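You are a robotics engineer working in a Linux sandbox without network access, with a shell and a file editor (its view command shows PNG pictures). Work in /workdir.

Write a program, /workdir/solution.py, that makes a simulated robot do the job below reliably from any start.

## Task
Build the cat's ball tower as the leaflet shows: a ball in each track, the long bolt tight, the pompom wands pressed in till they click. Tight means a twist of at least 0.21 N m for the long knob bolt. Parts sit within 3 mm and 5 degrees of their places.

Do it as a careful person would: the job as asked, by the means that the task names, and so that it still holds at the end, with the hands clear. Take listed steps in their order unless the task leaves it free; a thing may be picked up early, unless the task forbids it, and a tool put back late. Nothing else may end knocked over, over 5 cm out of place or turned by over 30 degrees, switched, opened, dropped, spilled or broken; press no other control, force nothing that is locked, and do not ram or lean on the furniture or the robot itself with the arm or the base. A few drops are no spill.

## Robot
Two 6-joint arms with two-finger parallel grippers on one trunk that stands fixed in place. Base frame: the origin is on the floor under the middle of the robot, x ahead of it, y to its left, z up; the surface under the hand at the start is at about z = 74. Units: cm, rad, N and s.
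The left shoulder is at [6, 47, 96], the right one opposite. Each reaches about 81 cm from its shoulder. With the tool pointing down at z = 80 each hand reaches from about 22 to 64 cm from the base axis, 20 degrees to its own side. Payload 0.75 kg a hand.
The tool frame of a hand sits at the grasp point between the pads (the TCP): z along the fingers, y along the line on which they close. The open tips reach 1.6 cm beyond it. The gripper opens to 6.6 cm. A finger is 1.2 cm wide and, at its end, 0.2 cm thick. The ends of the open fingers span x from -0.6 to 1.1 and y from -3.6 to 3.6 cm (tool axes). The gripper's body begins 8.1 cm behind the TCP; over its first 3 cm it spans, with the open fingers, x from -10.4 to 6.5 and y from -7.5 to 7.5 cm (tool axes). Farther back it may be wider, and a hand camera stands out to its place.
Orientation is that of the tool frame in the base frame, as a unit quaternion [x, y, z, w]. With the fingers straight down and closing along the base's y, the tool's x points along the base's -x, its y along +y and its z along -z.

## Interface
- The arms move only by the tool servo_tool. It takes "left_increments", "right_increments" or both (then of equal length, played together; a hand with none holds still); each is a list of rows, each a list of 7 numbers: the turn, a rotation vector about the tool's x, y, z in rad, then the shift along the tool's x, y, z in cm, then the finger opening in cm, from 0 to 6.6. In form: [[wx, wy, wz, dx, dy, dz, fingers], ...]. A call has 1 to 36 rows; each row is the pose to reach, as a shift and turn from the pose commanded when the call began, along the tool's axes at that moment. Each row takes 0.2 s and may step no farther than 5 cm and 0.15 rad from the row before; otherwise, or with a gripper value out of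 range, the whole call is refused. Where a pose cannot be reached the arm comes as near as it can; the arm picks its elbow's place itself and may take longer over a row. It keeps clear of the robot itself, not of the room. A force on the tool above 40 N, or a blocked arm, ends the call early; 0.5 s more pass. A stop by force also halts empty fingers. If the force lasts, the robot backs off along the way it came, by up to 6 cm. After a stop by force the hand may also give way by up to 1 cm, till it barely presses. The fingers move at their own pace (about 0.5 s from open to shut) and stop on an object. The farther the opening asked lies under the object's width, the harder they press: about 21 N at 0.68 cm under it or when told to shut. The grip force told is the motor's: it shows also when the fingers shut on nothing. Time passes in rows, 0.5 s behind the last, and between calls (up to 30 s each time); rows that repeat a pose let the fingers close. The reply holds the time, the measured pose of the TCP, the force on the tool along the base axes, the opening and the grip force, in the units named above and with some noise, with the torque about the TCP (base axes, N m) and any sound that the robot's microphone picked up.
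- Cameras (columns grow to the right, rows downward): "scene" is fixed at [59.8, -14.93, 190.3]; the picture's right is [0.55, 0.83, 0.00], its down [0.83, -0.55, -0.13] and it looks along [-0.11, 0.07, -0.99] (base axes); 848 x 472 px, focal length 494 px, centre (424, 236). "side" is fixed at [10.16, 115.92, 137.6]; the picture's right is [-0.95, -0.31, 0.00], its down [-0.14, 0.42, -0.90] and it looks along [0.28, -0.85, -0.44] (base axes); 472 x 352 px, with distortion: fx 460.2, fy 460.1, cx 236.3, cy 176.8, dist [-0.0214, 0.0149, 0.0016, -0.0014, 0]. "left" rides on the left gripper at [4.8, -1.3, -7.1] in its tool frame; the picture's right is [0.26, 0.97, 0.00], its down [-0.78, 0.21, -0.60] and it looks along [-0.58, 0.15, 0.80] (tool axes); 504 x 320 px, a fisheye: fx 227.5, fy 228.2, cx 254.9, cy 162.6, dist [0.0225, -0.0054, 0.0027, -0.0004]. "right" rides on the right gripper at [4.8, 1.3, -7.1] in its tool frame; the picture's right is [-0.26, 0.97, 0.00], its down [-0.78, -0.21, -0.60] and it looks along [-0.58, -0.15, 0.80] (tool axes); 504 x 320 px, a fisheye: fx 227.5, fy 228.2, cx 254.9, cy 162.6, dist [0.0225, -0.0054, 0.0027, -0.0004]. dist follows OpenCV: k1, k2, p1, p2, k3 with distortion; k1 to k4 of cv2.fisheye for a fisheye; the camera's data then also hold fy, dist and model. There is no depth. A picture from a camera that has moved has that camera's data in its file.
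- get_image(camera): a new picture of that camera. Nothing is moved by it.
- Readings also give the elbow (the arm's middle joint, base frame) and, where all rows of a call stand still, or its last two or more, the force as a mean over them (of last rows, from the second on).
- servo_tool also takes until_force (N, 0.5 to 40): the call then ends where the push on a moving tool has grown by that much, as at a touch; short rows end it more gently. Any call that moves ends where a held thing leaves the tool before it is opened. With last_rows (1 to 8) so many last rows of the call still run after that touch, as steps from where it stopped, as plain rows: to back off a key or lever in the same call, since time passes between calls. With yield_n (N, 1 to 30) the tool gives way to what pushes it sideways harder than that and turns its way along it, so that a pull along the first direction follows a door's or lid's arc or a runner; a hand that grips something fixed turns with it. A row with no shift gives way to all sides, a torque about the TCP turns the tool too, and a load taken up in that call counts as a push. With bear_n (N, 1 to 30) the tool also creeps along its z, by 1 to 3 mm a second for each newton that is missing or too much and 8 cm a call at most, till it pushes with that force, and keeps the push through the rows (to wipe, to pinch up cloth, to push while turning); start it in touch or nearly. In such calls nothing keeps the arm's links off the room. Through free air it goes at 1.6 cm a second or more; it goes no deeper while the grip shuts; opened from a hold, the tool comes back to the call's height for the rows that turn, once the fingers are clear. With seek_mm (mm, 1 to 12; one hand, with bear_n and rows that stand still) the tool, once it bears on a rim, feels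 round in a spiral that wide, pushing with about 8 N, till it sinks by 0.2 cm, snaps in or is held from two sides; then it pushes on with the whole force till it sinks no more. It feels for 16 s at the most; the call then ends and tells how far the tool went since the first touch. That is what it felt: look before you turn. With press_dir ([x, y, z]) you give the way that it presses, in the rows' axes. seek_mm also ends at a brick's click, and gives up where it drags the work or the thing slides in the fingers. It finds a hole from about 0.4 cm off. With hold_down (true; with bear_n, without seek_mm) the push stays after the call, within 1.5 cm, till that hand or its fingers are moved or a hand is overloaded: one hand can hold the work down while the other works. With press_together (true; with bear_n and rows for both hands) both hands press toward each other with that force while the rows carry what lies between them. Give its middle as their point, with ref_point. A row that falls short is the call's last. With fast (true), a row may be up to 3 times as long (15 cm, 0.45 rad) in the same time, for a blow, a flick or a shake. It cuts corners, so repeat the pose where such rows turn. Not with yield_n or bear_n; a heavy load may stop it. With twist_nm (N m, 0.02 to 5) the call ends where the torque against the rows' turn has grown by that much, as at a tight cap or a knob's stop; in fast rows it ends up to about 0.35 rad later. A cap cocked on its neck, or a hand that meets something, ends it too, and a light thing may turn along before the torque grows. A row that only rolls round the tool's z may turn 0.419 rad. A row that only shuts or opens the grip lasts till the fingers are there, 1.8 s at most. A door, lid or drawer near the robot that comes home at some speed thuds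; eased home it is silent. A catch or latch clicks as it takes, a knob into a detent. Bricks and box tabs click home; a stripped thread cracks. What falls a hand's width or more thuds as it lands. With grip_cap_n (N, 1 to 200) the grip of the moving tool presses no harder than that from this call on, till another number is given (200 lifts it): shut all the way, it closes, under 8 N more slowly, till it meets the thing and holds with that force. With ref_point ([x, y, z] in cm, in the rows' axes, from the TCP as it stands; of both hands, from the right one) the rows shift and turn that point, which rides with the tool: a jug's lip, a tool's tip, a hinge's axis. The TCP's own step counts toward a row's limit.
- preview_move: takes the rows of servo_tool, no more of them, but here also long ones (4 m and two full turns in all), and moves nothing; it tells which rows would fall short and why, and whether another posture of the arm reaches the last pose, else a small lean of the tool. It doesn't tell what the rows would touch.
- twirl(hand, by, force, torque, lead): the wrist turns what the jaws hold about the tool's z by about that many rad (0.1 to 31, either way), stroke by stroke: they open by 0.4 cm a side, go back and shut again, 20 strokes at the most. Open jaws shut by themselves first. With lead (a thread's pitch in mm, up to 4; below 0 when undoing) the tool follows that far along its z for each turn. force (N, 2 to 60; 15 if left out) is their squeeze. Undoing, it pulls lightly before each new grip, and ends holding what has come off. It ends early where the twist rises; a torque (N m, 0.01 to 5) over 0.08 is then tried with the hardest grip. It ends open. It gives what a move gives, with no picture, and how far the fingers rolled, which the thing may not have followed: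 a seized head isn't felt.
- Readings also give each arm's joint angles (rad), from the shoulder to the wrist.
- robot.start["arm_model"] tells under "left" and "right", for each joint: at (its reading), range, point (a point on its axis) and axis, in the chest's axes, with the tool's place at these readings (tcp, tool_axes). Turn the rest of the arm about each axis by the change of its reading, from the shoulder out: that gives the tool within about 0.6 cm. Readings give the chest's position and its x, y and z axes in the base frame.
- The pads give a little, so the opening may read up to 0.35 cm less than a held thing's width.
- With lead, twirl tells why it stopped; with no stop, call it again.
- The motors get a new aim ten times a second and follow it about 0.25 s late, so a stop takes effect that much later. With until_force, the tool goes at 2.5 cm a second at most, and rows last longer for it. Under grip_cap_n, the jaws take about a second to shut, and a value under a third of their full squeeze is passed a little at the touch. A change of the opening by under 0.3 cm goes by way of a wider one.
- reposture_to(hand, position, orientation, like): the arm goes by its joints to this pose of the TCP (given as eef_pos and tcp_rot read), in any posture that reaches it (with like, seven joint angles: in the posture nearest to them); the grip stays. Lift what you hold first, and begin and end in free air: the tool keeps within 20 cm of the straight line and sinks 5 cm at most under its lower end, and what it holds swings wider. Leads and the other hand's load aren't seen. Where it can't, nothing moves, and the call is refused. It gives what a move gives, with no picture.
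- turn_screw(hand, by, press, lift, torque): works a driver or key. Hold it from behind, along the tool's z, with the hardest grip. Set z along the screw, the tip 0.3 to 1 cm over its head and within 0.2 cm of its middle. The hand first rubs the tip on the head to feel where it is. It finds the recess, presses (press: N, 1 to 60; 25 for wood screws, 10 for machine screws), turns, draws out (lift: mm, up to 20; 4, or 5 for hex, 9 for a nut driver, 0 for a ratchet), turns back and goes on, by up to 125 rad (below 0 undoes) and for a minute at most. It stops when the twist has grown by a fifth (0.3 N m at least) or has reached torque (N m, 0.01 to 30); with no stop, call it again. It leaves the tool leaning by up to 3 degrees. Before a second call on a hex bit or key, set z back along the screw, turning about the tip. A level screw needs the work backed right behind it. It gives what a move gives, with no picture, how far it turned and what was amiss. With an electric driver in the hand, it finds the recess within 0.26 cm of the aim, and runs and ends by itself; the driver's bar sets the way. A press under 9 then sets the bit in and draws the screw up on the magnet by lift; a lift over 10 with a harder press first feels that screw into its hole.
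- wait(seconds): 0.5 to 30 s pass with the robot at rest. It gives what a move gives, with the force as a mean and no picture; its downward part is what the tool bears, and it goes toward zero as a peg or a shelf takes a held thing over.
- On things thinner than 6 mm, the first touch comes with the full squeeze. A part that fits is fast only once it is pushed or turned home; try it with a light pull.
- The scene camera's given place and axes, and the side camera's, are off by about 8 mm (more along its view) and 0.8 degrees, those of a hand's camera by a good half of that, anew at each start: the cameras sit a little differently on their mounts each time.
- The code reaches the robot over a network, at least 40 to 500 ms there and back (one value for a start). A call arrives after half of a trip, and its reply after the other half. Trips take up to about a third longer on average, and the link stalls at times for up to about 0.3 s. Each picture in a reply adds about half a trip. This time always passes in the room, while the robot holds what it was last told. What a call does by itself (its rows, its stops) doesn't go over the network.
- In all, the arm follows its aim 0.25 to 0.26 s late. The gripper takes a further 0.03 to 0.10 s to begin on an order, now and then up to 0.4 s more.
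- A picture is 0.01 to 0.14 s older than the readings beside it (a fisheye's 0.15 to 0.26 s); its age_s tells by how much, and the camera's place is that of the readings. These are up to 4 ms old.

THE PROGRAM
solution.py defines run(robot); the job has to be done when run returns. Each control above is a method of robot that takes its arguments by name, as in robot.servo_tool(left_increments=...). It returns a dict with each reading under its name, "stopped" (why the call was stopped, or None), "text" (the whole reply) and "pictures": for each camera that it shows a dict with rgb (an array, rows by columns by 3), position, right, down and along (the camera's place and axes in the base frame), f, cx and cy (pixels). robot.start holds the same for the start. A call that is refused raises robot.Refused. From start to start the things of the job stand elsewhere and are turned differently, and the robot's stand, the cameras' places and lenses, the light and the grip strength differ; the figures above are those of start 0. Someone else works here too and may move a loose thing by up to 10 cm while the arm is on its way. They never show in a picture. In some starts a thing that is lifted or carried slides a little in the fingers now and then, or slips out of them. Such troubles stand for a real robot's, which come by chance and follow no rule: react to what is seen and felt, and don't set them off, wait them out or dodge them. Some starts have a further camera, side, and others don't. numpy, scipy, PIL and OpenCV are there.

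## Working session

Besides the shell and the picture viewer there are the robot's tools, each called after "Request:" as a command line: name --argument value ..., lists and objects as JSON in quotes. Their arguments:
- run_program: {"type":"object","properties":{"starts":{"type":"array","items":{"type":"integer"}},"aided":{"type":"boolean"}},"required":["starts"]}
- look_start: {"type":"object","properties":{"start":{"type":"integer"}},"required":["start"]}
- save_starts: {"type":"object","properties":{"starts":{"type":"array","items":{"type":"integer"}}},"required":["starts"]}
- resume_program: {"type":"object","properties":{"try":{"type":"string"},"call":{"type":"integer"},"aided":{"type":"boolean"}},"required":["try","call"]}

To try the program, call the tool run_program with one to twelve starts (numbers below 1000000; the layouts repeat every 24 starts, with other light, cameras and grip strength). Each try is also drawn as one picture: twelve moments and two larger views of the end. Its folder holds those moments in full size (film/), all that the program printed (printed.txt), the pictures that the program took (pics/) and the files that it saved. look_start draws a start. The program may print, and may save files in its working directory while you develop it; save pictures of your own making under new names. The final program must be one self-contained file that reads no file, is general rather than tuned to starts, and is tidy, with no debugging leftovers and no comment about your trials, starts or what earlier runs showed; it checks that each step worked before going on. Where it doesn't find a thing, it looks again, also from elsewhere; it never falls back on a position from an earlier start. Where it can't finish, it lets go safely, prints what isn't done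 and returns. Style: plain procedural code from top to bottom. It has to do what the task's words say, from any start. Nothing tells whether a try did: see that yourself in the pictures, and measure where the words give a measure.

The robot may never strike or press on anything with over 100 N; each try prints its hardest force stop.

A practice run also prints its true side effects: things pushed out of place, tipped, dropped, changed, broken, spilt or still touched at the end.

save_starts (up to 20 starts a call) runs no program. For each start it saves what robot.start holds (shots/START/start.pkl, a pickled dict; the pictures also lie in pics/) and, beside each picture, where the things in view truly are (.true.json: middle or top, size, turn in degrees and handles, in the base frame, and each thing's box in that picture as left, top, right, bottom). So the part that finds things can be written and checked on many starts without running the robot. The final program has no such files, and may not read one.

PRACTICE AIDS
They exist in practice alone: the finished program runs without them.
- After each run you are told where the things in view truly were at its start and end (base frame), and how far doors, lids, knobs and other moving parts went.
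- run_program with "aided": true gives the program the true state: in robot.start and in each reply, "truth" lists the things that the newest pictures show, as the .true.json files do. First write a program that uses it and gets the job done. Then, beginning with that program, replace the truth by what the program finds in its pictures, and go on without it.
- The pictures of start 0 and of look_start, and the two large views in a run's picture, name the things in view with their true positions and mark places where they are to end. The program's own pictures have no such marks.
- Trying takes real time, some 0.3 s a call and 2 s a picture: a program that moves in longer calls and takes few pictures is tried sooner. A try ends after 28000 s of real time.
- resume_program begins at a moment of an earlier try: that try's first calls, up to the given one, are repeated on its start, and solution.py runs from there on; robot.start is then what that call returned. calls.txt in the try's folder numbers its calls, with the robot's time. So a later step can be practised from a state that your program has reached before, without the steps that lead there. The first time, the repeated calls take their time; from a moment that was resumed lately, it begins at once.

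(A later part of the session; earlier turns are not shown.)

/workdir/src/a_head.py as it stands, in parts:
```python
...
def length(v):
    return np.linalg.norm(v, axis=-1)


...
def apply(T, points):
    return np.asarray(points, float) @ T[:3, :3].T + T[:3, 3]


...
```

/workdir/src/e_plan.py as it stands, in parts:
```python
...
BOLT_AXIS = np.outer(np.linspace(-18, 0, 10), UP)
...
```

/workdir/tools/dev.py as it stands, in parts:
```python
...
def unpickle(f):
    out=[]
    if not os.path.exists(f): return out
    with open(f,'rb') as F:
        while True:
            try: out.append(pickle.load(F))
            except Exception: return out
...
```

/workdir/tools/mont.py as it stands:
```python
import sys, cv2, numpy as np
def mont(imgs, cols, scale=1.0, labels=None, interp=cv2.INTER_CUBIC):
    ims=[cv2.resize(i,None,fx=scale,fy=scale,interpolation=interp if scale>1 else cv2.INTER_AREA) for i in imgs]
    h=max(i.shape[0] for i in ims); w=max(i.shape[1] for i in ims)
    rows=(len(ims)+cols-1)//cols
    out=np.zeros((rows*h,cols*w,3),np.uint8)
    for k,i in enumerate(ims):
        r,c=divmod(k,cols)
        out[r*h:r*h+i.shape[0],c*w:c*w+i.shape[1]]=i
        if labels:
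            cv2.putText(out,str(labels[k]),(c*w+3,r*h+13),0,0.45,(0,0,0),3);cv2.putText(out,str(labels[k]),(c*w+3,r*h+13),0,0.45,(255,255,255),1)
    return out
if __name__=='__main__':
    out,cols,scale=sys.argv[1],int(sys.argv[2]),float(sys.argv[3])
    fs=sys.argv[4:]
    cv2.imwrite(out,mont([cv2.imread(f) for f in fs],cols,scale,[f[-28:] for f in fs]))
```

View /workdir/v/a.png

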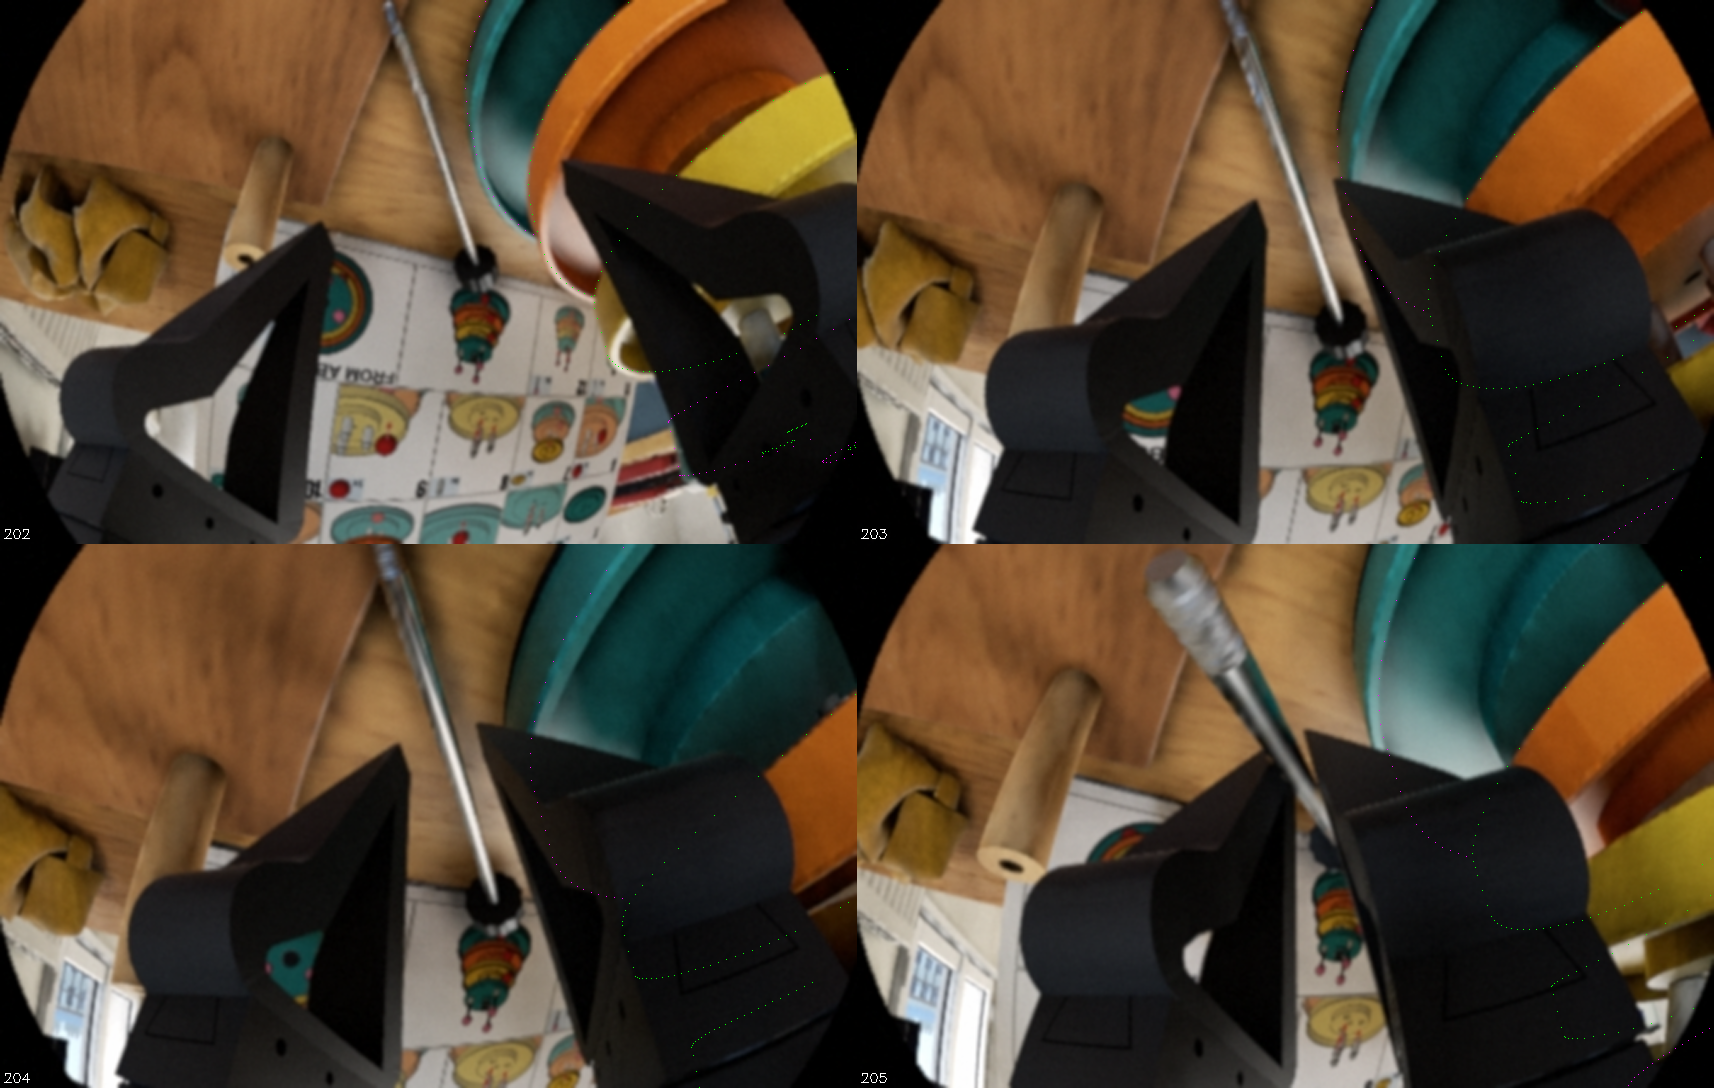

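```bash
cd /workdir && cat > tools/t.py <<'E'
from dev import *
import re
for r in sorted(glob.glob('runs/01[4-7]_*'),key=lambda r:int(r.split('start')[1])%24):
    S=unpickle(r+'/states.pkl')
    out=[]
    for tag in (1,6,15):
        s=[s for s in S if s[2]==tag]
        if not s: continue
        W=s[0][4]
        for t in W['things']:
            if t['kind']=='bolt' and t['state']=='loose':
                d=length((apply(t['T'],BOLT_AXIS)-W['tower'][:3,3])[:,:2])
                out.append('%s%.0f/%.0f'%('L' if abs(t['T'][2,2])<.5 else 'S',d.min(),d[2]))
    log=open(r+'/log.txt').read()
    p=re.findall(r'pick bolt (\w)\w+ \[.*?\] (\S+) lean (\S+)',log)
    print(int(r.split('start')[1])%24,r[5:],out,[(a,round(float(b)),round(float(c))) for a,b,c in p][:4],'HO' if 'meeting' in log.split('STATE 15')[-1].split('STATE tighten')[0] else '')
E
python3 tools/t.py; cat src/k_main.py
```

```text
0 016_start72 ['L19/21', 'L20/21', 'L20/21'] [('r', 9, 90), ('r', 5, 58)] 
# ---------------------------------------------------------------- the job

def farthest_first(points):
    tower = WORLD["tower"]
    shoulder = ARMS[nearest_hand(tower[:3, 3])]["shoulder"]
    return sorted(points, key=lambda point: -length(apply(tower, point) - shoulder))


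def leaflet_steps():
    """The parts in the leaflet's order, each with its place."""
    steps = []
    for floor, (below, above) in enumerate(zip(DISCS, DISCS[1:])):
        top = 5.0 * floor
        steps += [("post", pose(hole + (top + 1.5) * UP)) for hole in farthest_first(hole_places(below))]
        steps.append(("ball", pose([(HUB[below] + SHAPES[below][0][0] - RIM) / 2, 0, top - GROOVE + BALL])))
        steps.append((above, pose((top + 3.0 - SHAPES[above][0][1]) * UP)))
    roof = steps[-1][1][2, 3]
    steps.append(("bolt", pose((roof + 2.2) * UP)))
    return steps + [("wand", pose(hole + (roof + 1.2) * UP)) for hole in farthest_first(hole_places("roof"))]


def fit_part(robot, kind, place):
    """Gets one part into its place, unless the last one that left the fingers has come to sit there."""
    action = {"post": fit_post, "ball": fit_ball, "bolt": fit_bolt, "wand": fit_wand}.get(kind, fit_disc_on_posts)
    there = WORLD["brought"] and not any(arm["load"] for arm in ARMS.values()) and in_place(robot, kind, place)
    if not there and not action(robot, kind, place):
        raise Trouble(f"the {kind} does not sit in its place")
    WORLD["brought"] = False
    SOUNDS.clear()
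    add_to_tower(kind, place)


def back_off(robot):
    """Gets both hands out of whatever they are near."""
    for hand in empty_first():
        arm = ARMS[hand]
        if arm["load"] and arm["load"]["kind"] == "wand" and clicked():
            let_go(robot, hand)
        load = arm["load"]
        if not load and arm["opening"] < arm["gap"] + 0.1 and arm["gap"] < 6:
            fingers(robot, hand, arm["gap"] + 0.8, grip_cap_n=200)
        if room_for(hand, arm["tool"][None], arm["gap"], load=load)[0] > 3:
            continue
        goal = drawn_back(arm["tool"], 4)
        if load:
            foot, top = underside(load["kind"], arm["tool"] @ load["grip"]), top_disc()["T"][:3, 3]
            goal = raised(arm["tool"], max(4, (top[2] + 5 - foot[2]) * (length((foot - top)[:2]) < 4)))
        glide(robot, hand, goal, 1.5)


def keep_trying(robot, action, *details):
    """Does one step, beginning anew with a fresh look at the table after each mishap."""
    for attempt in range(14):
        try:
            if attempt:
                back_off(robot)
            if things("built"):
                survey(robot)
            for hand in HANDS:
                if ARMS[hand]["load"] and attempt % 2 == 0:
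                    set_down(robot, hand)
                    survey(robot)
            return action(robot, *details)
        except MISHAPS as mishap:
            note("TROUBLE", mishap, "" if isinstance(mishap, Trouble) else traceback.format_exc())  # dev
            DEV["troubles"].append(str(mishap))  # dev
            if len(DEV["troubles"]) > DEV["patience"]: raise  # dev
            last = mishap
    raise last


def clear_hands(robot):
    """Puts down what is still held and takes both arms away from the work."""
    for attempt in range(4):
        try:
            if attempt or any(arm["load"] for arm in ARMS.values()):
                back_off(robot)
            for hand in empty_first():
                if ARMS[hand]["load"]:
                    set_down(robot, hand)
                park(robot, hand)
            return
        except MISHAPS as mishap:
            print(f"Clearing the hands: {mishap}")


def run(robot):
    robot = Spy(robot); DEV["truth"] = robot.truth  # dev
    set_up_arms(robot)
    try:
        keep_trying(robot, find_base)
        keep_trying(robot, find_holder)
        WORLD["steps"] = leaflet_steps()  # dev
        for kind, place in leaflet_steps():
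            keep_state(len(things("built")) - 1)  # dev
            keep_trying(robot, fit_part, kind, place)
            if kind == "bolt":
                keep_state("tighten")  # dev
                keep_trying(robot, tighten_bolt, place)
        print("The tower is built.")
    except MISHAPS as mishap:
        missing = {kind: count - len(things("built", kind)) for kind, count in COUNTS.items() if kind != "base"}
        parts = ", ".join(f"{count} x {kind}" for kind, count in missing.items() if count)
        print(f"Not done, as {mishap}. Still to be fitted: {parts}.")
    clear_hands(robot)
    keep_state("end"); print(len(things("built")) - 1, len(DEV["troubles"]))  # dev

Traceback (most recent call last):
  File "/workdir/tools/t.py", line 16, in <module>
    print(int(r.split('start')[1])%24,r[5:],out,[(a,round(float(b)),round(float(c))) for a,b,c in p][:4],'HO' if 'meeting' in log.split('STATE 15')[-1].split('STATE tighten')[0] else '')
                                                                          ~~~~~^^^
ValueError: could not convert string to float: 'lying'
```

```bash
cd /workdir && sed -i 's/round(float(c)))/c[:3])/' tools/t.py && python3 tools/t.py | tr -d "'" 
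```

```text
0 016_start72 [L19/21, L20/21, L20/21] [(r, 9, 90.), (r, 5, 58.)] 
1 017_start97 [L16/16, L16/16, L16/16] [(l, 100, lyi), (l, 5, 58.)] 
1 015_start49 [L16/16, L16/17, L16/17] [(l, 100, lyi), (l, 27, 60.), (l, 30, 60.), (l, 5, 58.)] 
2 017_start98 [L18/26, L18/26, L18/26] [(r, 15, 105), (r, 4, 58.)] 
2 016_start74 [L18/26] [] HO
3 015_start51 [L15/25, L15/25] [] HO
3 017_start99 [L15/25, L15/25, L15/25] [(r, 16, 90.), (r, 5, 58.)] 
4 017_start100 [L16/23, L15/23, L15/23] [(r, 5, 58.)] 
4 015_start52 [] [(r, 5, 58.)] 
5 015_start53 [L16/20, L16/20, L16/20] [(r, 8, 75.), (r, 4, 58.)] 
6 016_start78 [L16/16, L16/16, L16/16] [(r, 13, 90.), (r, 5, 58.), (r, 12, 58.)] 
7 016_start79 [L26/36, L26/36, L26/36] [(r, 7, 64.)] 
8 015_start56 [L20/23, L20/23, L20/23] [(r, 9, 90.), (r, 5, 58.)] 
9 015_start57 [L20/21, L20/21, L19/21] [(r, 13, 90.), (r, 12, 64.)] 
9 017_start105 [L20/21, L20/21] [] HO
10 016_start82 [L17/20, L18/19, L17/19] [(r, 18, 90.), (r, 5, 58.)] 
11 016_start83 [L19/28, L19/28, L19/28] [(r, 18, 90.), (r, 7, 58.)] 
12 017_start108 [L18/31, L18/31, L18/31] [(r, 12, 90.), (r, 21, 90.), (r, 4, 58.)] 
12 015_start60 [L18/31, L18/30] [] HO
13 015_start61 [L18/19, L18/19] [] HO
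13 017_start109 [L18/20] [(r, 34, 90.), (r, 5, 64.)] 
14 016_start86 [L18/30, L18/30] [] HO
14 017_start110 [L18/30, L18/30, L18/30] [(r, 12, 90.), (r, 13, 105), (r, 21, 105), (r, 5, 58.)] 
15 017_start111 [L16/21, L16/21, L16/21] [(r, 11, 90.), (r, 5, 58.)] 
15 016_start87 [L16/21, L16/21] [] HO
16 015_start64 [L18/29, L18/29] [] HO
16 017_start112 [L18/29, L18/29] [] HO
17 016_start89 [L15/21, L15/21, L16/21] [(r, 23, 90.), (r, 5, 58.)] 
18 015_start66 [L19/22, L19/22, L19/22] [(r, 5, 58.)] 
19 016_start91 [L17/18, L17/18, L17/18] [(r, 32, 90.), (r, 5, 58.)] 
20 014_start44 [L32/45] [(r, 3, 58.)] 
20 016_start92 [L31/45, L31/45, L31/45] [(r, 5, 58.)] 
21 015_start69 [L13/14, L13/14] [] HO
21 017_start117 [L13/14, L13/14, L13/14] [(r, 18, 115), (r, 6, 64.)] 
22 015_start70 [L33/33, L33/33] [] HO
22 017_start118 [L32/33, L32/33, L32/33] [(r, 5, 58.)] 
23 016_start95 [L16/20, L17/20, L17/20] [(r, 7, 58.), (r, 5, 58.), (r, 5, 58.)] 
```

```bash
cd /workdir && sed -n 63,276p src/f_map.py
```

```text
def see_tower(hand, cam, before=(), still=False):
    """Finds the tower in a hand's picture, near where that hand saw it last, and sets the hand level by it.

    Before it stand parts (kind, pose, margin in pixels). For a hand that has kept still, the tower can only have slid.
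    """
    arm, view = ARMS[hand], dict(cam, free=cam["free"].copy())
    for part in before:
        cover_part(view, *part)
    guess = arm["tower"]
    spread = [0.3, 0.3, 0.002, 1e-4, 1e-4, DEG] if still else [2, 2, 2, DEG, DEG, 4 * DEG]
    T, quality = fit(view, guess, tower_outline, spread)
    for span, height, enough in ((3.5, 0.8, 0.7), (8.0, 1.6, 0.55)):
        if quality < enough:
            rough = search(view, guess, tower_outline, span, 0.5, (0.0,) if still else (-height, 0.0, height))
            T, quality = best_of((T, quality), fit(view, rough, tower_outline, spread, reaches=(14, 10, 6, 4, 2)))
    if not still:
        T, quality = best_of((T, quality), fit(view, turn_tower(view, T), tower_outline, spread, reaches=(5, 3, 2)))
    keep_fit(cam, "tower", T, quality, guess)  # dev
    if quality < 0.4:
        raise Trouble("the tower is not where it was")
    if not still or length(step_to(guess, T) * [1, 1, 0, 0, 0, 3]) > 0.12:
        arm["tower"] = level_hand(hand, cam, T)


def scene_view(robot, name="scene"):
    cam = camera(listen(robot.get_image(camera=name))["pictures"][name])
    if name == "scene":
        cam["T"] = shifted(cam["T"], WORLD["shift"])
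    for hand in HANDS:
        cover_arm(cam, hand, 1.0)
    keep_look(cam, name)  # dev
    return cam


def top_disc():
    return [thing for thing in things("built") if thing["kind"] in DISCS][-1]


def before_disc(cam, point, among):
    eye = cam["T"][:3, 3]
    return any(pierces(apply(inverse(disc["T"]), eye), apply(inverse(disc["T"]), [point]), SHAPES[disc["kind"]][0])[0]
               for disc in among if disc["kind"] in DISCS)


def over_tower(cam, point):
    return before_disc(cam, point, things("built"))


def misgiving(cam, kind, T):
    """What speaks against a find: with a pompom a post is a wand's foot, and a ball of a dull red is a fold of cloth."""
    if kind == "post":
        return 0.25 * (sample(cue(cam, "pink"), project(cam, apply(T, np.outer([-1, 1], POMPOM_HEIGHT * UP)))).max() > 0.7)
    if kind == "ball":
        pixels = project(cam, sphere_edge(T[:3, 3], 0.9, cam["T"][:3, 3], "")[0])
        return np.clip(0.42 - np.median(sample(cue(cam, "red") * cam["rgb"][..., 0], pixels)) / 1000, 0, 0.2)
    return 0.0


def loose_in(cam, kind, area):
    """Loose things of a kind in a picture, on the table or left on top of the tower, the likeliest first."""
    top = top_disc()
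    found = [pair for pair in spot(cam, kind, area) if not over_tower(cam, pair[1][:3, 3])]
    if kind != "ball":
        reach = 4 if kind in DISCS else SHAPES[top["kind"]][0][0]
        ground = top["T"][2, 3] + (3.5 if kind in DISCS else -GROOVE / 2)
        found += [(score - 0.06, T) for score, T in spot(cam, kind, around(top["T"][:3, 3], reach), ground)
                  if over_tower(cam, T[:3, 3])]
    found = [{"kind": kind, "state": "loose", "T": T, "score": score - misgiving(cam, kind, T)} for score, T in found]
    return sorted(found, key=lambda thing: 0.025 * failures_at(thing) + 0.06 * failures_at(thing, "absences") - thing["score"])


def failures_at(thing, record="failures"):
    """How often taking a thing here has failed; or how often it was not even there at a close look."""
    return sum(kind == thing["kind"] and length((place - thing["T"][:3, 3])[:2]) < 2 for kind, place in WORLD[record])


def holders_in(cam, area):
    """The bolt's tall holder in the scene camera's picture or, till it is known, all bores that may be its top."""
    top = BOARD - SHAPES["tube"][0][1]
    if "tube pixel" in WORLD:
        return [{"kind": "tube", "state": "fixed", "T": pose(at_height(cam, WORLD["tube pixel"], top))}]
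    return [{"kind": "tube", "state": "doubtful", "T": pose(point)} for point in spot_bores(cam, area, top)
            if not before_disc(cam, point, WORLD["things"])]


def survey(robot):
    """With both arms out of the way, maps the tower and all loose parts anew."""
    for hand in empty_first():
        park(robot, hand)
    cam = scene_view(robot)
    for span, step in ((2.5, 0.4), (14, 0.7)):
        rough = search(cam, WORLD["tower"], tower_outline, span, step)
        T, quality = fit(cam, rough, tower_outline, [2, 2, 0.3, 0.01, 0.01, 0.1], reaches=(4, 3, 2))
        if quality > 0.6:
            move_tower(T)
            break
    keep_fit(cam, "tower", T, quality)  # dev
    WORLD["things"] = things("built") + things("fixed", "mast")
    WORLD["view"] = cam
    middle = WORLD["middle"] + WORLD["shift"]
    WORLD["table ends"] = TABLE_ENDS + middle * [1, 1, 0]
    WORLD["area"] = area = np.array([middle[0] - 26, middle[0] + 19, middle[1] - 64, middle[1] + 58])
    foot = spot_leaflet(cam, middle)
    if foot is not None:
        WORLD["things"].append({"kind": "leaflet", "state": "fixed", "T": pose(foot, rot_y(-75 * DEG)) @ pose([8, 0, 0])})
    for thing in things("built"):
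        if thing["kind"] not in DISCS + ("ball",):
            cover_part(cam, thing["kind"], thing["T"], 1)
    for kind, count in COUNTS.items():
        wanted = count - len(things("built", kind))
        for k, thing in enumerate(loose_in(cam, kind, area)[:wanted + 2] if wanted else []):
            if k < wanted and thing["score"] > CONVINCING[kind]:
                WORLD["things"].append(thing)
                keep_fit(cam, kind, thing["T"], thing["score"], quiet=True)  # dev
                if kind not in DISCS:
                    cover_part(cam, kind, thing["T"], 0)
            elif kind == "post" and thing["score"] > 0.66 and thing["T"][2, 2] > 0.9 and not on_tower(thing["T"]):
                WORLD["things"].append(dict(thing, state="doubtful"))
    WORLD["things"] += holders_in(cam, area)
    note("survey", {k: [int(100 * t["score"]) for t in things("loose", k)] for k in COUNTS}, len(things("doubtful")))  # dev


def look_down(robot, hand, point, distance, lean=5):
    """A picture of a place from above, or None where this hand cannot take one."""
    toward = bearing(point - ARMS[hand]["shoulder"])
    ways = np.array([(turn, each, more) for turn in (0, -30, 30) for each in (5, 15, 25, 35, 45) for more in (0, 6, 12, 18)])
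    tools = np.array([drawn_back(pinching(point, aim(toward + turn * DEG, each * DEG)), distance + more)
                      for turn, each, more in ways])
    cost = effort(hand, tools, 6.6) + ((ways[:, 1] - lean) / 30) ** 2 + ways[:, 2] / 3
    if not np.isfinite(cost.min()):
        return None
    park(robot, other(hand))
    ARMS[hand].update(opening=6.6, tower=WORLD["tower"])
    travel(robot, hand, tools[cost.argmin()])
    return look(robot, hand)


def nearest_hand(point):
    return min(HANDS, key=lambda hand: length(point - ARMS[hand]["shoulder"]))


def other_views(robot, area):
    """Pictures of the table from elsewhere: the side camera's if there is one, then the hands' all over it."""
    if "side" in robot.start["pictures"]:
        yield scene_view(robot, "side"), area
    for y in np.arange(area[2] + 14, area[3] - 8, 18):
        for x in (area[0] + 9, area[1] - 17):
            point = np.array([x, y, GROUND])
            cam = look_down(robot, nearest_hand(point), point, 20)
            if cam is not None:
                yield cam, np.clip(around(point, 18), area[[0, 0, 2, 2]], area[[1, 1, 3, 3]])


def hunt(robot, kind):
    """Looks from elsewhere for a part that the scene camera does not show clearly."""
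    for thing in loose_in(WORLD["view"], kind, WORLD["area"])[:1]:
        if thing["score"] > 0.45 and not failures_at(thing):
            WORLD["things"].append(thing)
            return
    for cam, area in other_views(robot, WORLD["area"]):
        for thing in things("built") + things("loose"):
            if thing["kind"] not in DISCS:
                cover_part(cam, thing["kind"], thing["T"], 8)
        for thing in loose_in(cam, kind, area)[:1]:
            if thing["score"] > CONVINCING[kind] - 0.1 and failures_at(thing) < 2:
                WORLD["things"].append(thing)
                return
    raise Trouble(f"no {kind} is to be seen")


def find_holder(robot):
    """Tells the bolt's tall holder, which the hands must keep clear of, from the low ones that look alike from above."""
    shifts, model = grid(2.5, 0.1), part_model("tube")
    for thing in sorted(things("doubtful", "tube"), key=lambda bore: bore["T"][0, 3] < WORLD["tower"][0, 3])[:6]:
        point = thing["T"][:3, 3]
        cam = look_down(robot, nearest_hand(point), point, 9, 20)
        if cam is not None:
            rough = shifted(thing["T"], shifts[agreement(cam, thing["T"], model, shifts).argmax()])
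            T, quality = fit(cam, rough, model, [1, 1, 0.5, DEG, DEG, 0.1], reaches=(4, 3, 2))
            keep_fit(cam, "tube", T, quality, thing["T"])  # dev
            if quality > 0.52:
                WORLD["tube pixel"] = project(WORLD["view"], point)
                return


def find_base(robot):
    """Starts the map with the base, which each hand then measures from close by."""
    for hand in HANDS:
        park(robot, hand)
    area = np.array([25.0, 80.0, -60.0, 50.0])
    score, T = spot(scene_view(robot), "base", area, TABLE)[0]
    views = other_views(robot, area)
    while score < CONVINCING["base"]:
        cam, part = next(views, (None, None))
        if cam is None:
            raise Trouble("no base is to be seen")
        score, T = spot(cam, "base", part, TABLE)[0]
    WORLD.update(things=[], middle=T[:3, 3] - WORLD["shift"])
    move_tower(T)
    add_to_tower("base", np.eye(4))
    survey(robot)
    near = nearest_hand(T[:3, 3])
    for hand in (other(near), near):
        cam = look_down(robot, hand, WORLD["tower"][:3, 3] - 8 * (hand != near) * unit(T[:3, 3] - ARMS[hand]["shoulder"]), 11)
        T, quality = fit_disc(cam, WORLD["tower"], "base", 6) if cam else (None, 0)
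        keep_fit(cam, "base", T, quality, WORLD["tower"])  # dev
        if quality > 0.5:
            T = level_hand(hand, cam, T)
        elif hand == near:
            raise Trouble("the base's holes are not to be seen")
    shift_map(T[:3, 3] - WORLD["tower"][:3, 3])
    move_tower(T)
```

```bash
cd /workdir && grep -n "^def " src/h_fit.py; sed -n '/^def fit_bolt/,/^def fit_wand/p' src/h_fit.py
```

```text
5:def part_now(hand):
9:def tool_for(hand, X):
13:def sight(robot, hand):
23:def viewpoints(hand, marks, busy):
51:def watch(robot, hand, margin, viewpoint=None):
67:def watch_disc(robot, hand, span=0.5):
81:def watch_bolt(robot, hand, span=0.4):
104:def see_knob(hand, cam, place, highest):
123:def clicked():
129:def seated(hand, cam, kind, goal, still=False):
144:def ball_in_track(robot, place):
154:def in_place(robot, kind, place):
169:def hover(robot, hand, goal, height):
174:def height_over(hand, goal):
178:def foot_of(hand):
184:def steer(robot, hand, X, within):
188:def lower(robot, hand, X, stride=0.12):
203:def bear_down(robot, hand, way, force):
210:def thread_pins(robot, hand, goal, measure):
246:def fit_post(robot, kind, place):
257:def fit_wand(robot, kind, place):
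274:def fit_ball(robot, kind, place):
285:def fit_disc_on_posts(robot, kind, place):
306:def fit_bolt(robot, kind, place):
339:def sink_bolt(robot, place):
365:def plan_strokes(hand, knob, skip):
379:def grip_knob(robot, hand, place, R):
397:def turn_about(robot, hand, centre, angle):
404:def read_twist(robot, hand):
419:def tighten_bolt(robot, place):
def fit_bolt(robot, kind, place):
    """Feeds the bolt through the roof as far as the fingers can follow, and lets it slide on down."""
    hand, goal = fetch(robot, kind, place)
    mouth = raised(goal, SHAFT - PIN)
    tip, along = apply(mouth, SHAPES[kind][0][1] * UP), (mouth @ inverse(ARMS[hand]["load"]["grip"]))[:3, 2]
    steeper = unit(level(bearing(along)) - 0.9 * UP)
    hover(robot, hand, pose(tip - 7 * steeper, swing(along, steeper)) @ pose(-tip) @ mouth, PIN)
    sight(robot, hand)
    steer(robot, hand, shifted(mouth, (PIN + 1.2) * UP - 3 * along), 0.5)
    marks = np.vstack([np.outer([0, -1, 1, 2, 3, 18, 19, 20, 21], UP), circle(-2.2 * UP, 7, 10, "", 0)[0]])
    busy = np.array([ARMS[hand]["tool"]] + [tool_for(hand, raised(mouth, height)) for height in (5, -2, 1.5)])
    marks = np.vstack([apply(goal, marks), apply(part_now(hand), BOLT_AXIS)])
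    tools, costs = viewpoints(other(hand), apply(WORLD["tower"], marks), busy)
    ways = unit((tools @ ARMS[other(hand)]["mount"] - WORLD["tower"])[:, :2, 3])
    watch(robot, hand, 12, tools[(costs + 2 / (0.01 + (ways @ busy[0, :2, 1]) ** 2)).argmin()])
    watch_bolt(robot, hand, 1.6)
    glide(robot, hand, tool_for(hand, raised(mouth, PIN + 2.0)), 1.5)
    watch_bolt(robot, hand, 0.64)
    thread_pins(robot, hand, mouth, watch_bolt)
    lowest = BOLT_RELEASE - apply(inverse(ARMS[hand]["load"]["grip"]), PINCH)[2]
    X = part_now(hand)
    lower(robot, hand, raised(X, lowest - height_over(hand, goal)), 0.25)
    if height_over(hand, goal) > SHAFT - 1.3:
        raise Trouble("the bolt does not go through the roof")
    relax(robot, hand)
    WORLD["things"].append({"kind": "mast", "state": "fixed", "T": WORLD["tower"] @ place})
    ARMS[hand]["load"] = None
    for opening in (1.0, 1.1, 1.1, 5.5):
        fingers(robot, hand, opening)
    glide(robot, hand, drawn_back(ARMS[hand]["tool"], 6), 1.8)
    return sink_bolt(robot, place)


def sink_bolt(robot, place):
    """Whether the bolt is down in the tower. Where its tip has caught on a disc, the knob is lifted, centred and let go."""
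    hand = nearest_hand(WORLD["tower"][:3, 3])
    arm, misses = ARMS[hand], 0
    for attempt in range(10):
        cam = look_down(robot, hand, apply(WORLD["tower"], place[:3, 3]), 14 + 3 * misses, 45)
        knob = cam and see_knob(hand, cam, place, SHAFT - 1)
        seat = apply(arm["tower"], place[:3, 3])
        down = knob is not None and knob[2] - seat[2] < 2.5
        if knob is None or down or misses > 1:
            WORLD["things"] = [thing for thing in WORLD["things"] if thing["kind"] != "mast"]
            return down
        note("stuck", knob - seat)  # dev
        start, angle = plan_strokes(hand, knob, things("fixed", "mast"))
        grasp = pinching(0 * UP, rot_z(-angle * (attempt % 2)) @ start[:3, :3])
        travel(robot, hand, drawn_back(pose(knob) @ grasp, 7))
        close_in(robot, hand, "knob", pose(knob), grasp, (0,))
        fingers(robot, hand, 0, grip_cap_n=10)
        misses += arm["gap"] < 2.5
        aside = (seat - knob) * [1, 1, 0] + 0.3 * level(attempt * 2.4) * (attempt > 1)
        glide(robot, hand, shifted(arm["tool"], aside + UP), 1.0, free=False)
        fingers(robot, hand, 6.6, grip_cap_n=200)
        glide(robot, hand, drawn_back(arm["tool"], 6), 1.8)
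    raise Trouble("the bolt does not go through the discs")


def plan_strokes(hand, knob, skip):
    """The tool's pose on the knob at the start of a stroke, with as little lean as the reach allows, and the stroke's angle."""
    toward, best = bearing(knob - ARMS[hand]["shoulder"]), (np.inf, None, 0)
    for lean in range(0, 46, 5):
        for half in (45, 35, 25):
            tools = np.array([pinching(knob, aim(toward + turn * DEG, lean * DEG)) for turn in np.linspace(half, -half, 7)])
            cost = effort(hand, tools, 4.5, backs=(3,), skip=next(iter(skip), None)).max() + lean / 6 + 90 / half
            best = min(best, (cost, tools[0], 2 * half * DEG), key=lambda choice: choice[0])
    if not np.isfinite(best[0]):
        raise Trouble("no hand can turn the bolt's knob")
    note("strokes", best[0], np.arccos(-best[1][2, 2]) / DEG, best[2] / DEG)  # dev
    return best[1:]


def grip_knob(robot, hand, place, R):
    """Shuts the fingers on the bolt's knob, lightly enough to slip before the thread suffers. Gives the knob's middle."""
    arm = ARMS[hand]
    for _ in range(3):
        knob = see_knob(hand, look(robot, hand), place, 2.5)
        if knob is None:
            raise Trouble("the bolt's knob is not to be seen")
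        tool = pinching(knob + 0.2 * UP, R)
        near = length(miss_at(hand, tool, PINCH)[:3]) < 0.6
        adjust(robot, hand, tool, within=0.17)
        if near:
            break
    fingers(robot, hand, 0, grip_cap_n=23)
    if not 2.6 < arm["gap"] < 3.5:
        raise Trouble("the fingers missed the bolt's knob")
    return knob


def turn_about(robot, hand, centre, angle):
    """Turns the tool about the upright through a point, pressing so that the tower does not turn along."""
    tools = [pose(centre, rot_z(turn)) @ pose(-centre) @ ARMS[hand]["tool"] for turn in np.linspace(0, angle, 24)]
    path = paced(hand, joints(hand, np.array(tools)), 3.5)
    follow(robot, hand, path, np.tile(-4.5 * UP, (len(path), 1)), free=False)


def read_twist(robot, hand):
    """The twist at the end of a stroke, beyond what the wrist's friction showed there while the bolt ran free."""
    arm, idle, readings = ARMS[hand], WORLD["idle twists"], []
    for again in range(3):
        if again:
            send(robot, hand, [arm["command"]])
        readings.append(arm["torque"] @ arm["tool"][:3, 2] / arm["tool"][2, 2])
        twist = np.mean(readings) - np.median(idle or readings)
        if twist < 0.12 or len(idle) < 3:
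            idle += readings
            return np.clip(twist, 0, 0.12)
    note("readings", np.array(readings) - np.median(idle))  # dev
    return twist


def tighten_bolt(robot, place):
    """Screws the knob down in strokes that all end in one posture, shorter ones as the twist rises."""
    hand = nearest_hand(WORLD["tower"][:3, 3])
    arm = ARMS[hand]
    start, longest = plan_strokes(hand, apply(WORLD["tower"] @ place, 0.6 * UP), things("built", "bolt"))
    arm.update(opening=4.8, tower=WORLD["tower"])
    travel(robot, hand, drawn_back(start, 4))
    R, angle, twist, tight = start[:3, :3], longest, 0.0, False
    for _ in range(int(7 * 2 * np.pi / longest)):
        knob = grip_knob(robot, hand, place, R)
        turn_about(robot, hand, knob, -angle)
        before, twist = twist, read_twist(robot, hand)
        note("stroke", _, angle / DEG, "h", knob[2] - (arm["tower"] @ place)[2, 3], "tower", arm["tower"][:2, 3], bearing(arm["tower"][:3, 0]) / DEG, "idle", np.array(WORLD["idle twists"][-1:]), twist, arm["force"], [t["yaw"] for t in DEV.get("truth") or [] if t["name"] in ("long knob bolt", "tower roof", "ball tower base")])  # dev
        relax(robot, hand)
        fingers(robot, hand, 4.8, grip_cap_n=200)
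        tight = twist > TIGHT + 0.1 or min(before, twist) > TIGHT + 0.01
        if tight:
            break
        angle = np.clip((TIGHT + 0.13 - twist) / TWIST_RISE, 22 * DEG, longest)
        R = rot_z(angle - longest) @ start[:3, :3]
        glide(robot, hand, pinching(knob + 0.2 * UP, R), 4.4)
    glide(robot, hand, drawn_back(arm["tool"], 5), 1.8)
    if not tight:
        raise Trouble("the bolt does not get tight")
```

```bash
cd /workdir && for r in 99 108 110; do echo == $r; sed -n '/STATE tighten/,/STATE 16/p' runs/017_start$r/log.txt | grep -E "stroke|TROUBLE|readings" | sed -E 's/tower \[[^]]*\]//; s/ +/ /g' | cut -c1-110 | awk 'NR<4 || NR%5==0 || /TROUBLE|readings|strokes/'; done; sed -n '/^def see_knob/,/^def clicked/p' src/h_fit.py
```

```text
== 99
[664 1184s] strokes 2.72 0.0 90.0
[671 1200s] stroke 0 90.0 h 0.1 2.33 idle [0.04] 0.0 [15.8 8.7 4.1] [-90.0, -90.0]
[678 1215s] stroke 1 90.0 h 0.1 2.3 idle [0.04] 0.0 [7. 4. 1.] [-90.0, -90.0]
[693 1245s] stroke 3 90.0 h 0.1 2.37 idle [0.04] 0.0 [-5.4 -2.7 5.6] [-90.0, -90.0]
[729 1319s] stroke 8 90.0 h -0.1 0.9 idle [0.01] 0.0 [17.7 10.3 4.8] [-92.0, -91.0]
[766 1394s] stroke 13 90.0 h -0.1 0.86 idle [0.06] 0.02 [13.6 8.4 2.3] [-91.0, -91.0]
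[788 1438s] readings [0.18 0.15 0.09]
[796 1453s] readings [0.37 0.25 0.24]
[804 1465s] readings [0.27 0.18 0.15]
[812 1478s] readings [0.15 0.15 0.13]
[812 1478s] stroke 19 46.89 h 0.15 -1.96 idle [0.16] 0.15 [ 5.4 3.7 -2. ] [-92.0, -94.0]
[820 1492s] readings [0.16 0.12 0.12]
[835 1520s] readings [0.19 0.2 0.15]
[835 1520s] stroke 22 77.84 h -0.1 -2.08 idle [0.15] 0.18 [ 4.5 3.6 -2.8] [-92.0, -94.0]
[845 1536s] readings [0.17 0.14 0.19]
[854 1551s] readings [0.25 0.18 0.15]
[863 1566s] readings [0.18 0.13 0.12]
[871 1580s] readings [0.21 0.23 0.19]
[880 1594s] readings [0.26 0.17 0.2 ]
[880 1594s] stroke 27 44.25 h 0.2 -2.61 idle [0.15] 0.21 [7.9 6.1 0. ] [-92.0, -95.0]
[884 1601s] TROUBLE the bolt does not get tight 
[887 1607s] strokes 2.72 0.0 90.0
[895 1624s] readings [0.25 0.19 0.2 ]
[903 1636s] readings [0.25 0.25 0.23]
[911 1649s] readings [0.26 0.22 0.18]
[919 1662s] readings [0.29 0.25 0.23]
[919 1662s] stroke 3 41.13 h 0.22 -2.84 idle [0.15] 0.26 [-0.5 0.7 -6.3] [-92.0, -95.0]
[927 1674s] readings [0.29 0.24 0.18]
== 108
[687 1092s] strokes 5.83 15.0 70.0
[696 1108s] stroke 0 70.0 h 0.5 0.83 idle [0.04] 0.0 [1.2 2.1 6.6] [-90.0, -89.0, 90.0]
[702 1120s] stroke 1 70.0 h 0.5 0.81 idle [0.06] 0.02 [-11.8 -11.3 0.4] [-90.0, -89.0, 19.0]
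[714 1143s] stroke 3 70.0 h 0.3 0.8 idle [0.08] 0.02 [-5. -6.2 3.7] [-90.0, -89.0, -119.0]
[748 1205s] stroke 8 70.0 h 0.4 0.82 idle [0.08] 0.02 [-12.5 -11.8 -0.6] [-90.0, -89.0, -102.0]
[778 1263s] stroke 13 70.0 h 0.3 0.78 idle [0.08] 0.02 [-13.5 -11. 0.6] [-90.0, -89.0, -87.0]
[808 1323s] stroke 18 70.0 h 0.22 0.72 idle [0.07] 0.01 [-10.2 -9.6 1.7] [-90.0, -89.0, -71.0]
[840 1383s] stroke 23 70.0 h 0.1 0.49 idle [0.14] 0.08 [-16.4 -14.8 -0.5] [-90.0, -90.0, 134.0]
[871 1443s] stroke 28 70.0 h -0.1 1.36 idle [0.15] 0.07 [ 2.7 1. 10.3] [-90.0, -89.0, 126.0]
[879 1456s] readings [0.22 0.2 0.19]
[888 1469s] readings [0.22 0.2 0.21]
[896 1481s] readings [0.2 0.23 0.16]
[904 1493s] readings [0.25 0.21 0.21]
[912 1505s] readings [0.24 0.18 0.18]
[912 1505s] stroke 33 39.2 h 0.25 0.8 idle [0.15] 0.2 [-12.9 -11.7 1.7] [-90.0, -89.0, 119.0]
[920 1517s] readings [0.24 0.2 0.15]
[928 1529s] readings [0.25 0.23 0.18]
[932 1537s] TROUBLE the bolt does not get tight 
[935 1542s] strokes 5.75 15.0 90.0
[944 1558s] readings [0.27 0.2 0.17]
[952 1570s] readings [0.23 0.18 0.2 ]
[952 1570s] stroke 1 43.1 h 0.2 0.46 idle [0.15] 0.2 [-7.3 -6.3 4.8] [-90.0, -90.0, 114.0]
[960 1582s] readings [0.23 0.21 0.22]
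[972 1597s] readings [0.2 0.21 0.2 ]
[980 1609s] readings [0.21 0.16 0.16]
[996 1637s] readings [0.25 0.26 0.19]
[1004 1648s] readings [0.23 0.21 0.17]
[1012 1660s] readings [0.29 0.28 0.23]
[1020 1671s] readings [0.29 0.24 0.2 ]
[1020 1671s] stroke 9 24.19 h 0.15 -0.81 idle [0.09] 0.24 [-12.3 -11.9 1.8] [-90.0, -90.0, 107.0]
== 110
[718 1415s] strokes 5.83 15.0 70.0
[727 1435s] stroke 0 70.0 h 0.5 3.6 idle [0.05] 0.0 [-9.1 -7.5 -1.1] [-90.0, 32.0]
[734 1449s] stroke 1 70.0 h 0.47 3.48 idle [0.12] 0.07 [-12.3 -9.6 0.5] [-90.0, 32.0]
[746 1478s] stroke 3 70.0 h 0.55 3.47 idle [0.03] 0.0 [-7.2 -5.8 3.3] [-90.0, 32.0]
[777 1550s] stroke 8 70.0 h 0.33 3.47 idle [0.08] 0.04 [-10.9 -10.9 1.1] [-90.0, 32.0]
[808 1622s] stroke 13 70.0 h 0.3 3.44 idle [0.09] 0.04 [-7.4 -7.5 1.6] [-90.0, 32.0]
[838 1691s] stroke 18 70.0 h 0.1 3.44 idle [0.06] 0.0 [-7.3 -7.6 3. ] [-90.0, 32.0]
[852 1722s] readings [0.21 0.1 0.13]
[860 1737s] readings [0.32 0.28 0.19]
[860 1737s] stroke 21 65.34 h 0.15 2.29 idle [0.06] 0.26 [-8.7 -9.4 3. ] [-90.0, 30.0]
[868 1751s] readings [0.18 0.14 0.13]
[889 1796s] stroke 25 70.0 h 0.1 1.06 idle [0.13] 0.1 [-9.2 -7.9 3. ] [-90.0, 29.0]
[909 1842s] readings [0.2 0.15 0.12]
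[917 1858s] readings [0.23 0.18 0.14]
[925 1873s] readings [0.19 0.15 0.14]
[933 1889s] readings [0.21 0.16 0.14]
[933 1889s] stroke 31 60.61 h 0.15 -0.08 idle [0.17] 0.17 [-10.5 -10.6 0.5] [-90.0, 28.0]
[941 1904s] readings [0.15 0.15 0.18]
[949 1919s] readings [0.24 0.17 0.16]
[957 1934s] readings [0.27 0.23 0.16]
[965 1948s] readings [0.26 0.21 0.19]
[969 1957s] TROUBLE the bolt does not get tight 
[972 1963s] strokes 5.8 15.0 90.0
[982 1985s] readings [0.15 0.17 0.13]
[990 2001s] readings [0.19 0.16 0.17]
[999 2018s] readings [0.17 0.13 0.13]
[1007 2034s] readings [0.13 0.16 0.14]
[1022 2065s] readings [0.26 0.2 0.15]
[1030 2080s] readings [0.2 0.17 0.17]
[1038 2095s] readings [0.2 0.16 0.16]
[1038 2095s] stroke 7 53.57 h 0.12 -1.94 idle [0.15] 0.17 [-12. -11.3 0.8] [-91.0, 26.0]
[1052 2126s] readings [0.31 0.22 0.2 ]
[1060 2140s] readings [0.19 0.18 0.18]
[1060 2140s] stroke 10 33.06 h 0.1 -2.35 idle [0.12] 0.18 [-8.2 -8.3 4.3] [-91.0, 26.0]
[1068 2155s] readings [0.26 0.21 0.16]
[1077 2171s] readings [0.23 0.19 0.17]
[1085 2185s] readings [0.24 0.21 0.18]
[1093 2199s] readings [0.28 0.19 0.19]
[1102 2215s] readings [0.24 0.19 0.15]
[1102 2215s] stroke 15 41.67 h 0.03 -2.7 idle [0.12] 0.19 [-10.4 -10.7 1.1] [-91.0, 26.0]
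[1110 2230s] readings [0.27 0.23 0.2 ]
[1118 2245s] readings [0.33 0.26 0.2 ]
def see_knob(hand, cam, place, highest):
    """The middle of the knob of the bolt in the tower, up to this height over its place; None where there is no knob."""
    def paleness(shifts):
        side = 1.5 * level(bearing((cam["T"] - T)[:3, 3]) + np.linspace(-0.8, 0.8, 7)) + T[:3, 3]
        return np.maximum(sample(cam["rgb"], project(cam, side + shifts[:, None])).max(2).mean(1) - 55, 0) / 120

    arm, model = ARMS[hand], part_model("knob")
    see_tower(hand, cam, [("knob", arm["tower"] @ raised(place, height), 4) for height in (0, 1)])
    T = arm["tower"] @ place
    shifts = grid(1.2, 0.2, np.arange(-0.4, highest, 0.2))
    shifts = shifts[length(shifts[:, :2]) < 0.35 + 0.06 * shifts[:, 2]]
    scores = match(cam, T, model, shifts, 0.3) - paleness(shifts) - 0.15 * (shifts[:, 2] > 2.5)
    shifts = shifts[scores.argmax()] + grid(0.3, 0.06, np.linspace(-0.3, 0.3, 9))
    scores = agreement(cam, T, model, shifts) + match(cam, T, model, shifts, 0.15) - paleness(shifts)
    scores -= length(shifts[:, :2]) / (3 + np.abs(shifts[:, 2]))
    keep_fit(cam, "knob", shifted(T, shifts[scores.argmax()]), scores.max(), T)  # dev
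    return T[:3, 3] + shifts[scores.argmax()] if scores.max() > 0.7 else None


def clicked():
```

```bash
cd /workdir && cat tools/tw.py; cat > tools/t.py <<'E'
from dev import *
import re
for r in sorted(glob.glob('runs/01[67]_*')):
    log=open(r+'/log.txt').read()
    if 'STATE tighten' not in log: continue
    M={m[0]:m for m in unpickle(r+'/moves.pkl')}
    part=log.split('STATE tighten')[1].split('STATE 16')[0]
    rows=re.findall(r'\[(\d+) \d+s\] stroke (\d+) (\S+) h (\S+) .*idle \[.*?\] (\S+) \[',part)
    lean=re.findall(r'strokes \S+ (\S+) (\S+)',part)[0]
    g=[M[int(c)][4]['right_grasp_force'] for c,*_ in rows];gap=[M[int(c)][4]['right_finger_gap'] for c,*_ in rows]
    gmax=np.median([m[4]['right_grasp_force'] for c,m in M.items() if c<int(rows[0][0]) and m[4]['right_grasp_force']>10])
    tw=[float(x[-1]) for x in rows];k=next((i for i,t in enumerate(tw) if t>0.11),0)
    print(r[5:],lean,'grip %.1f max %.1f gap %.2f'%(np.median(g),gmax,np.median(gap)),k,' '.join('%d:%d'%(float(x[2]),100*float(x[-1])) for x in rows[max(k-1,0):]))
E
python3 tools/t.py
```

```text
"""python3 tools/tw.py 015_57 name [from to]: changes of true places"""
from dev import *
last=None
a,b=map(int,sys.argv[3:5]) if len(sys.argv)>3 else (0,99999)
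known=[]
for c,name,k,cmd,r in unpickle(rundir(sys.argv[1])+'/moves.pkl'):
    for t in r.get('truth') or []:
        if sys.argv[2] in t['name'] and ('board' in sys.argv[2] or 'board' not in t['name']):
            p=np.array(t['centre'])
            if all(length(p-q)>.8 for q in known):
                known.append(p)
                if a<=c<=b and (p[2]<82 or len(sys.argv)>5): print(c,t['centre'],t.get('tilt'),t.get('yaw'))
016_start72 ('25.0', '90.0') grip 21.3 max 26.0 gap 3.04 15 90:1 90:21 42:16 61:28 22:24
016_start78 ('0.0', '90.0') grip 22.7 max 29.0 gap 3.01 15 90:2 90:12 73:34
016_start79 ('35.0', '70.0') grip 20.5 max 30.0 gap 3.04 21 70:11 70:19 50:26 25:36
016_start82 ('0.0', '90.0') grip 21.8 max 28.0 gap 3.04 18 83:11 77:17 55:15 64:28 22:25
016_start83 ('0.0', '90.0') grip 21.6 max 33.0 gap 3.00 16 90:10 79:25 31:26
016_start89 ('0.0', '90.0') grip 21.1 max 33.0 gap 3.04 16 90:2 90:24 32:20 48:24 33:25
016_start91 ('15.0', '90.0') grip 21.7 max 33.0 gap 3.02 16 90:4 90:34
016_start92 ('30.0', '70.0') grip 21.4 max 33.0 gap 3.04 20 70:0 70:19 51:28 22:28
016_start95 ('0.0', '90.0') grip 21.4 max 33.0 gap 3.00 16 90:4 90:28 22:23
017_start100 ('0.0', '90.0') grip 21.5 max 33.0 gap 3.04 16 90:11 77:24 33:36
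017_start108 ('15.0', '70.0') grip 20.7 max 30.0 gap 3.07 21 70:11 70:12 70:3 70:8 70:2 70:0 70:1 70:11 70:7 70:21 44:21 42:20 47:22 39:20 46:19 49:22 90:21 43:20 46:22 40:20 45:17 55:1 90:24 35:21 45:27 24:24
017_start109 ('0.0', '90.0') grip 18.9 max 31.0 gap 3.08 15 90:0 90:14 67:11 77:17 58:20 47:13 69:27 24:20 47:25 30:17 57:28 22:23
017_start110 ('15.0', '70.0') grip 19.7 max 33.0 gap 3.07 20 70:0 70:15 65:26 25:15 63:4 70:9 70:10 70:11 70:10 70:16 62:18 52:16 60:17 57:16 59:19 50:22 41:22 90:15 63:18 55:14 65:14 65:10 80:20 45:18 53:17 55:4 90:24 33:18 52:21 43:20 47:21 44:22 41:19 49:23 35:26
017_start111 ('0.0', '90.0') grip 20.9 max 21.0 gap 2.99 16 90:9 83:18 54:19 50:21 44:23 36:26
017_start118 ('0.0', '90.0') grip 21.1 max 33.0 gap 3.04 18 88:9 82:12 74:20 47:18 54:18 52:25 30:18 53:20 45:22 41:22 39:24
017_start97 ('35.0', '70.0') grip 24.9 max 25.0 gap 3.04 21 70:10 70:23 35:26
017_start98 ('0.0', '90.0') grip 20.9 max 33.0 gap 3.00 16 90:11 78:20 48:10 82:2 90:1 90:8 86:24 32:24
017_start99 ('0.0', '90.0') grip 20.9 max 33.0 gap 3.01 15 90:1 90:12 74:14 68:28 22:20 46:15 65:13 70:11 77:18 54:17 58:19 50:15 65:21 44:21 90:21 43:24 32:22 41:26 27:24
```

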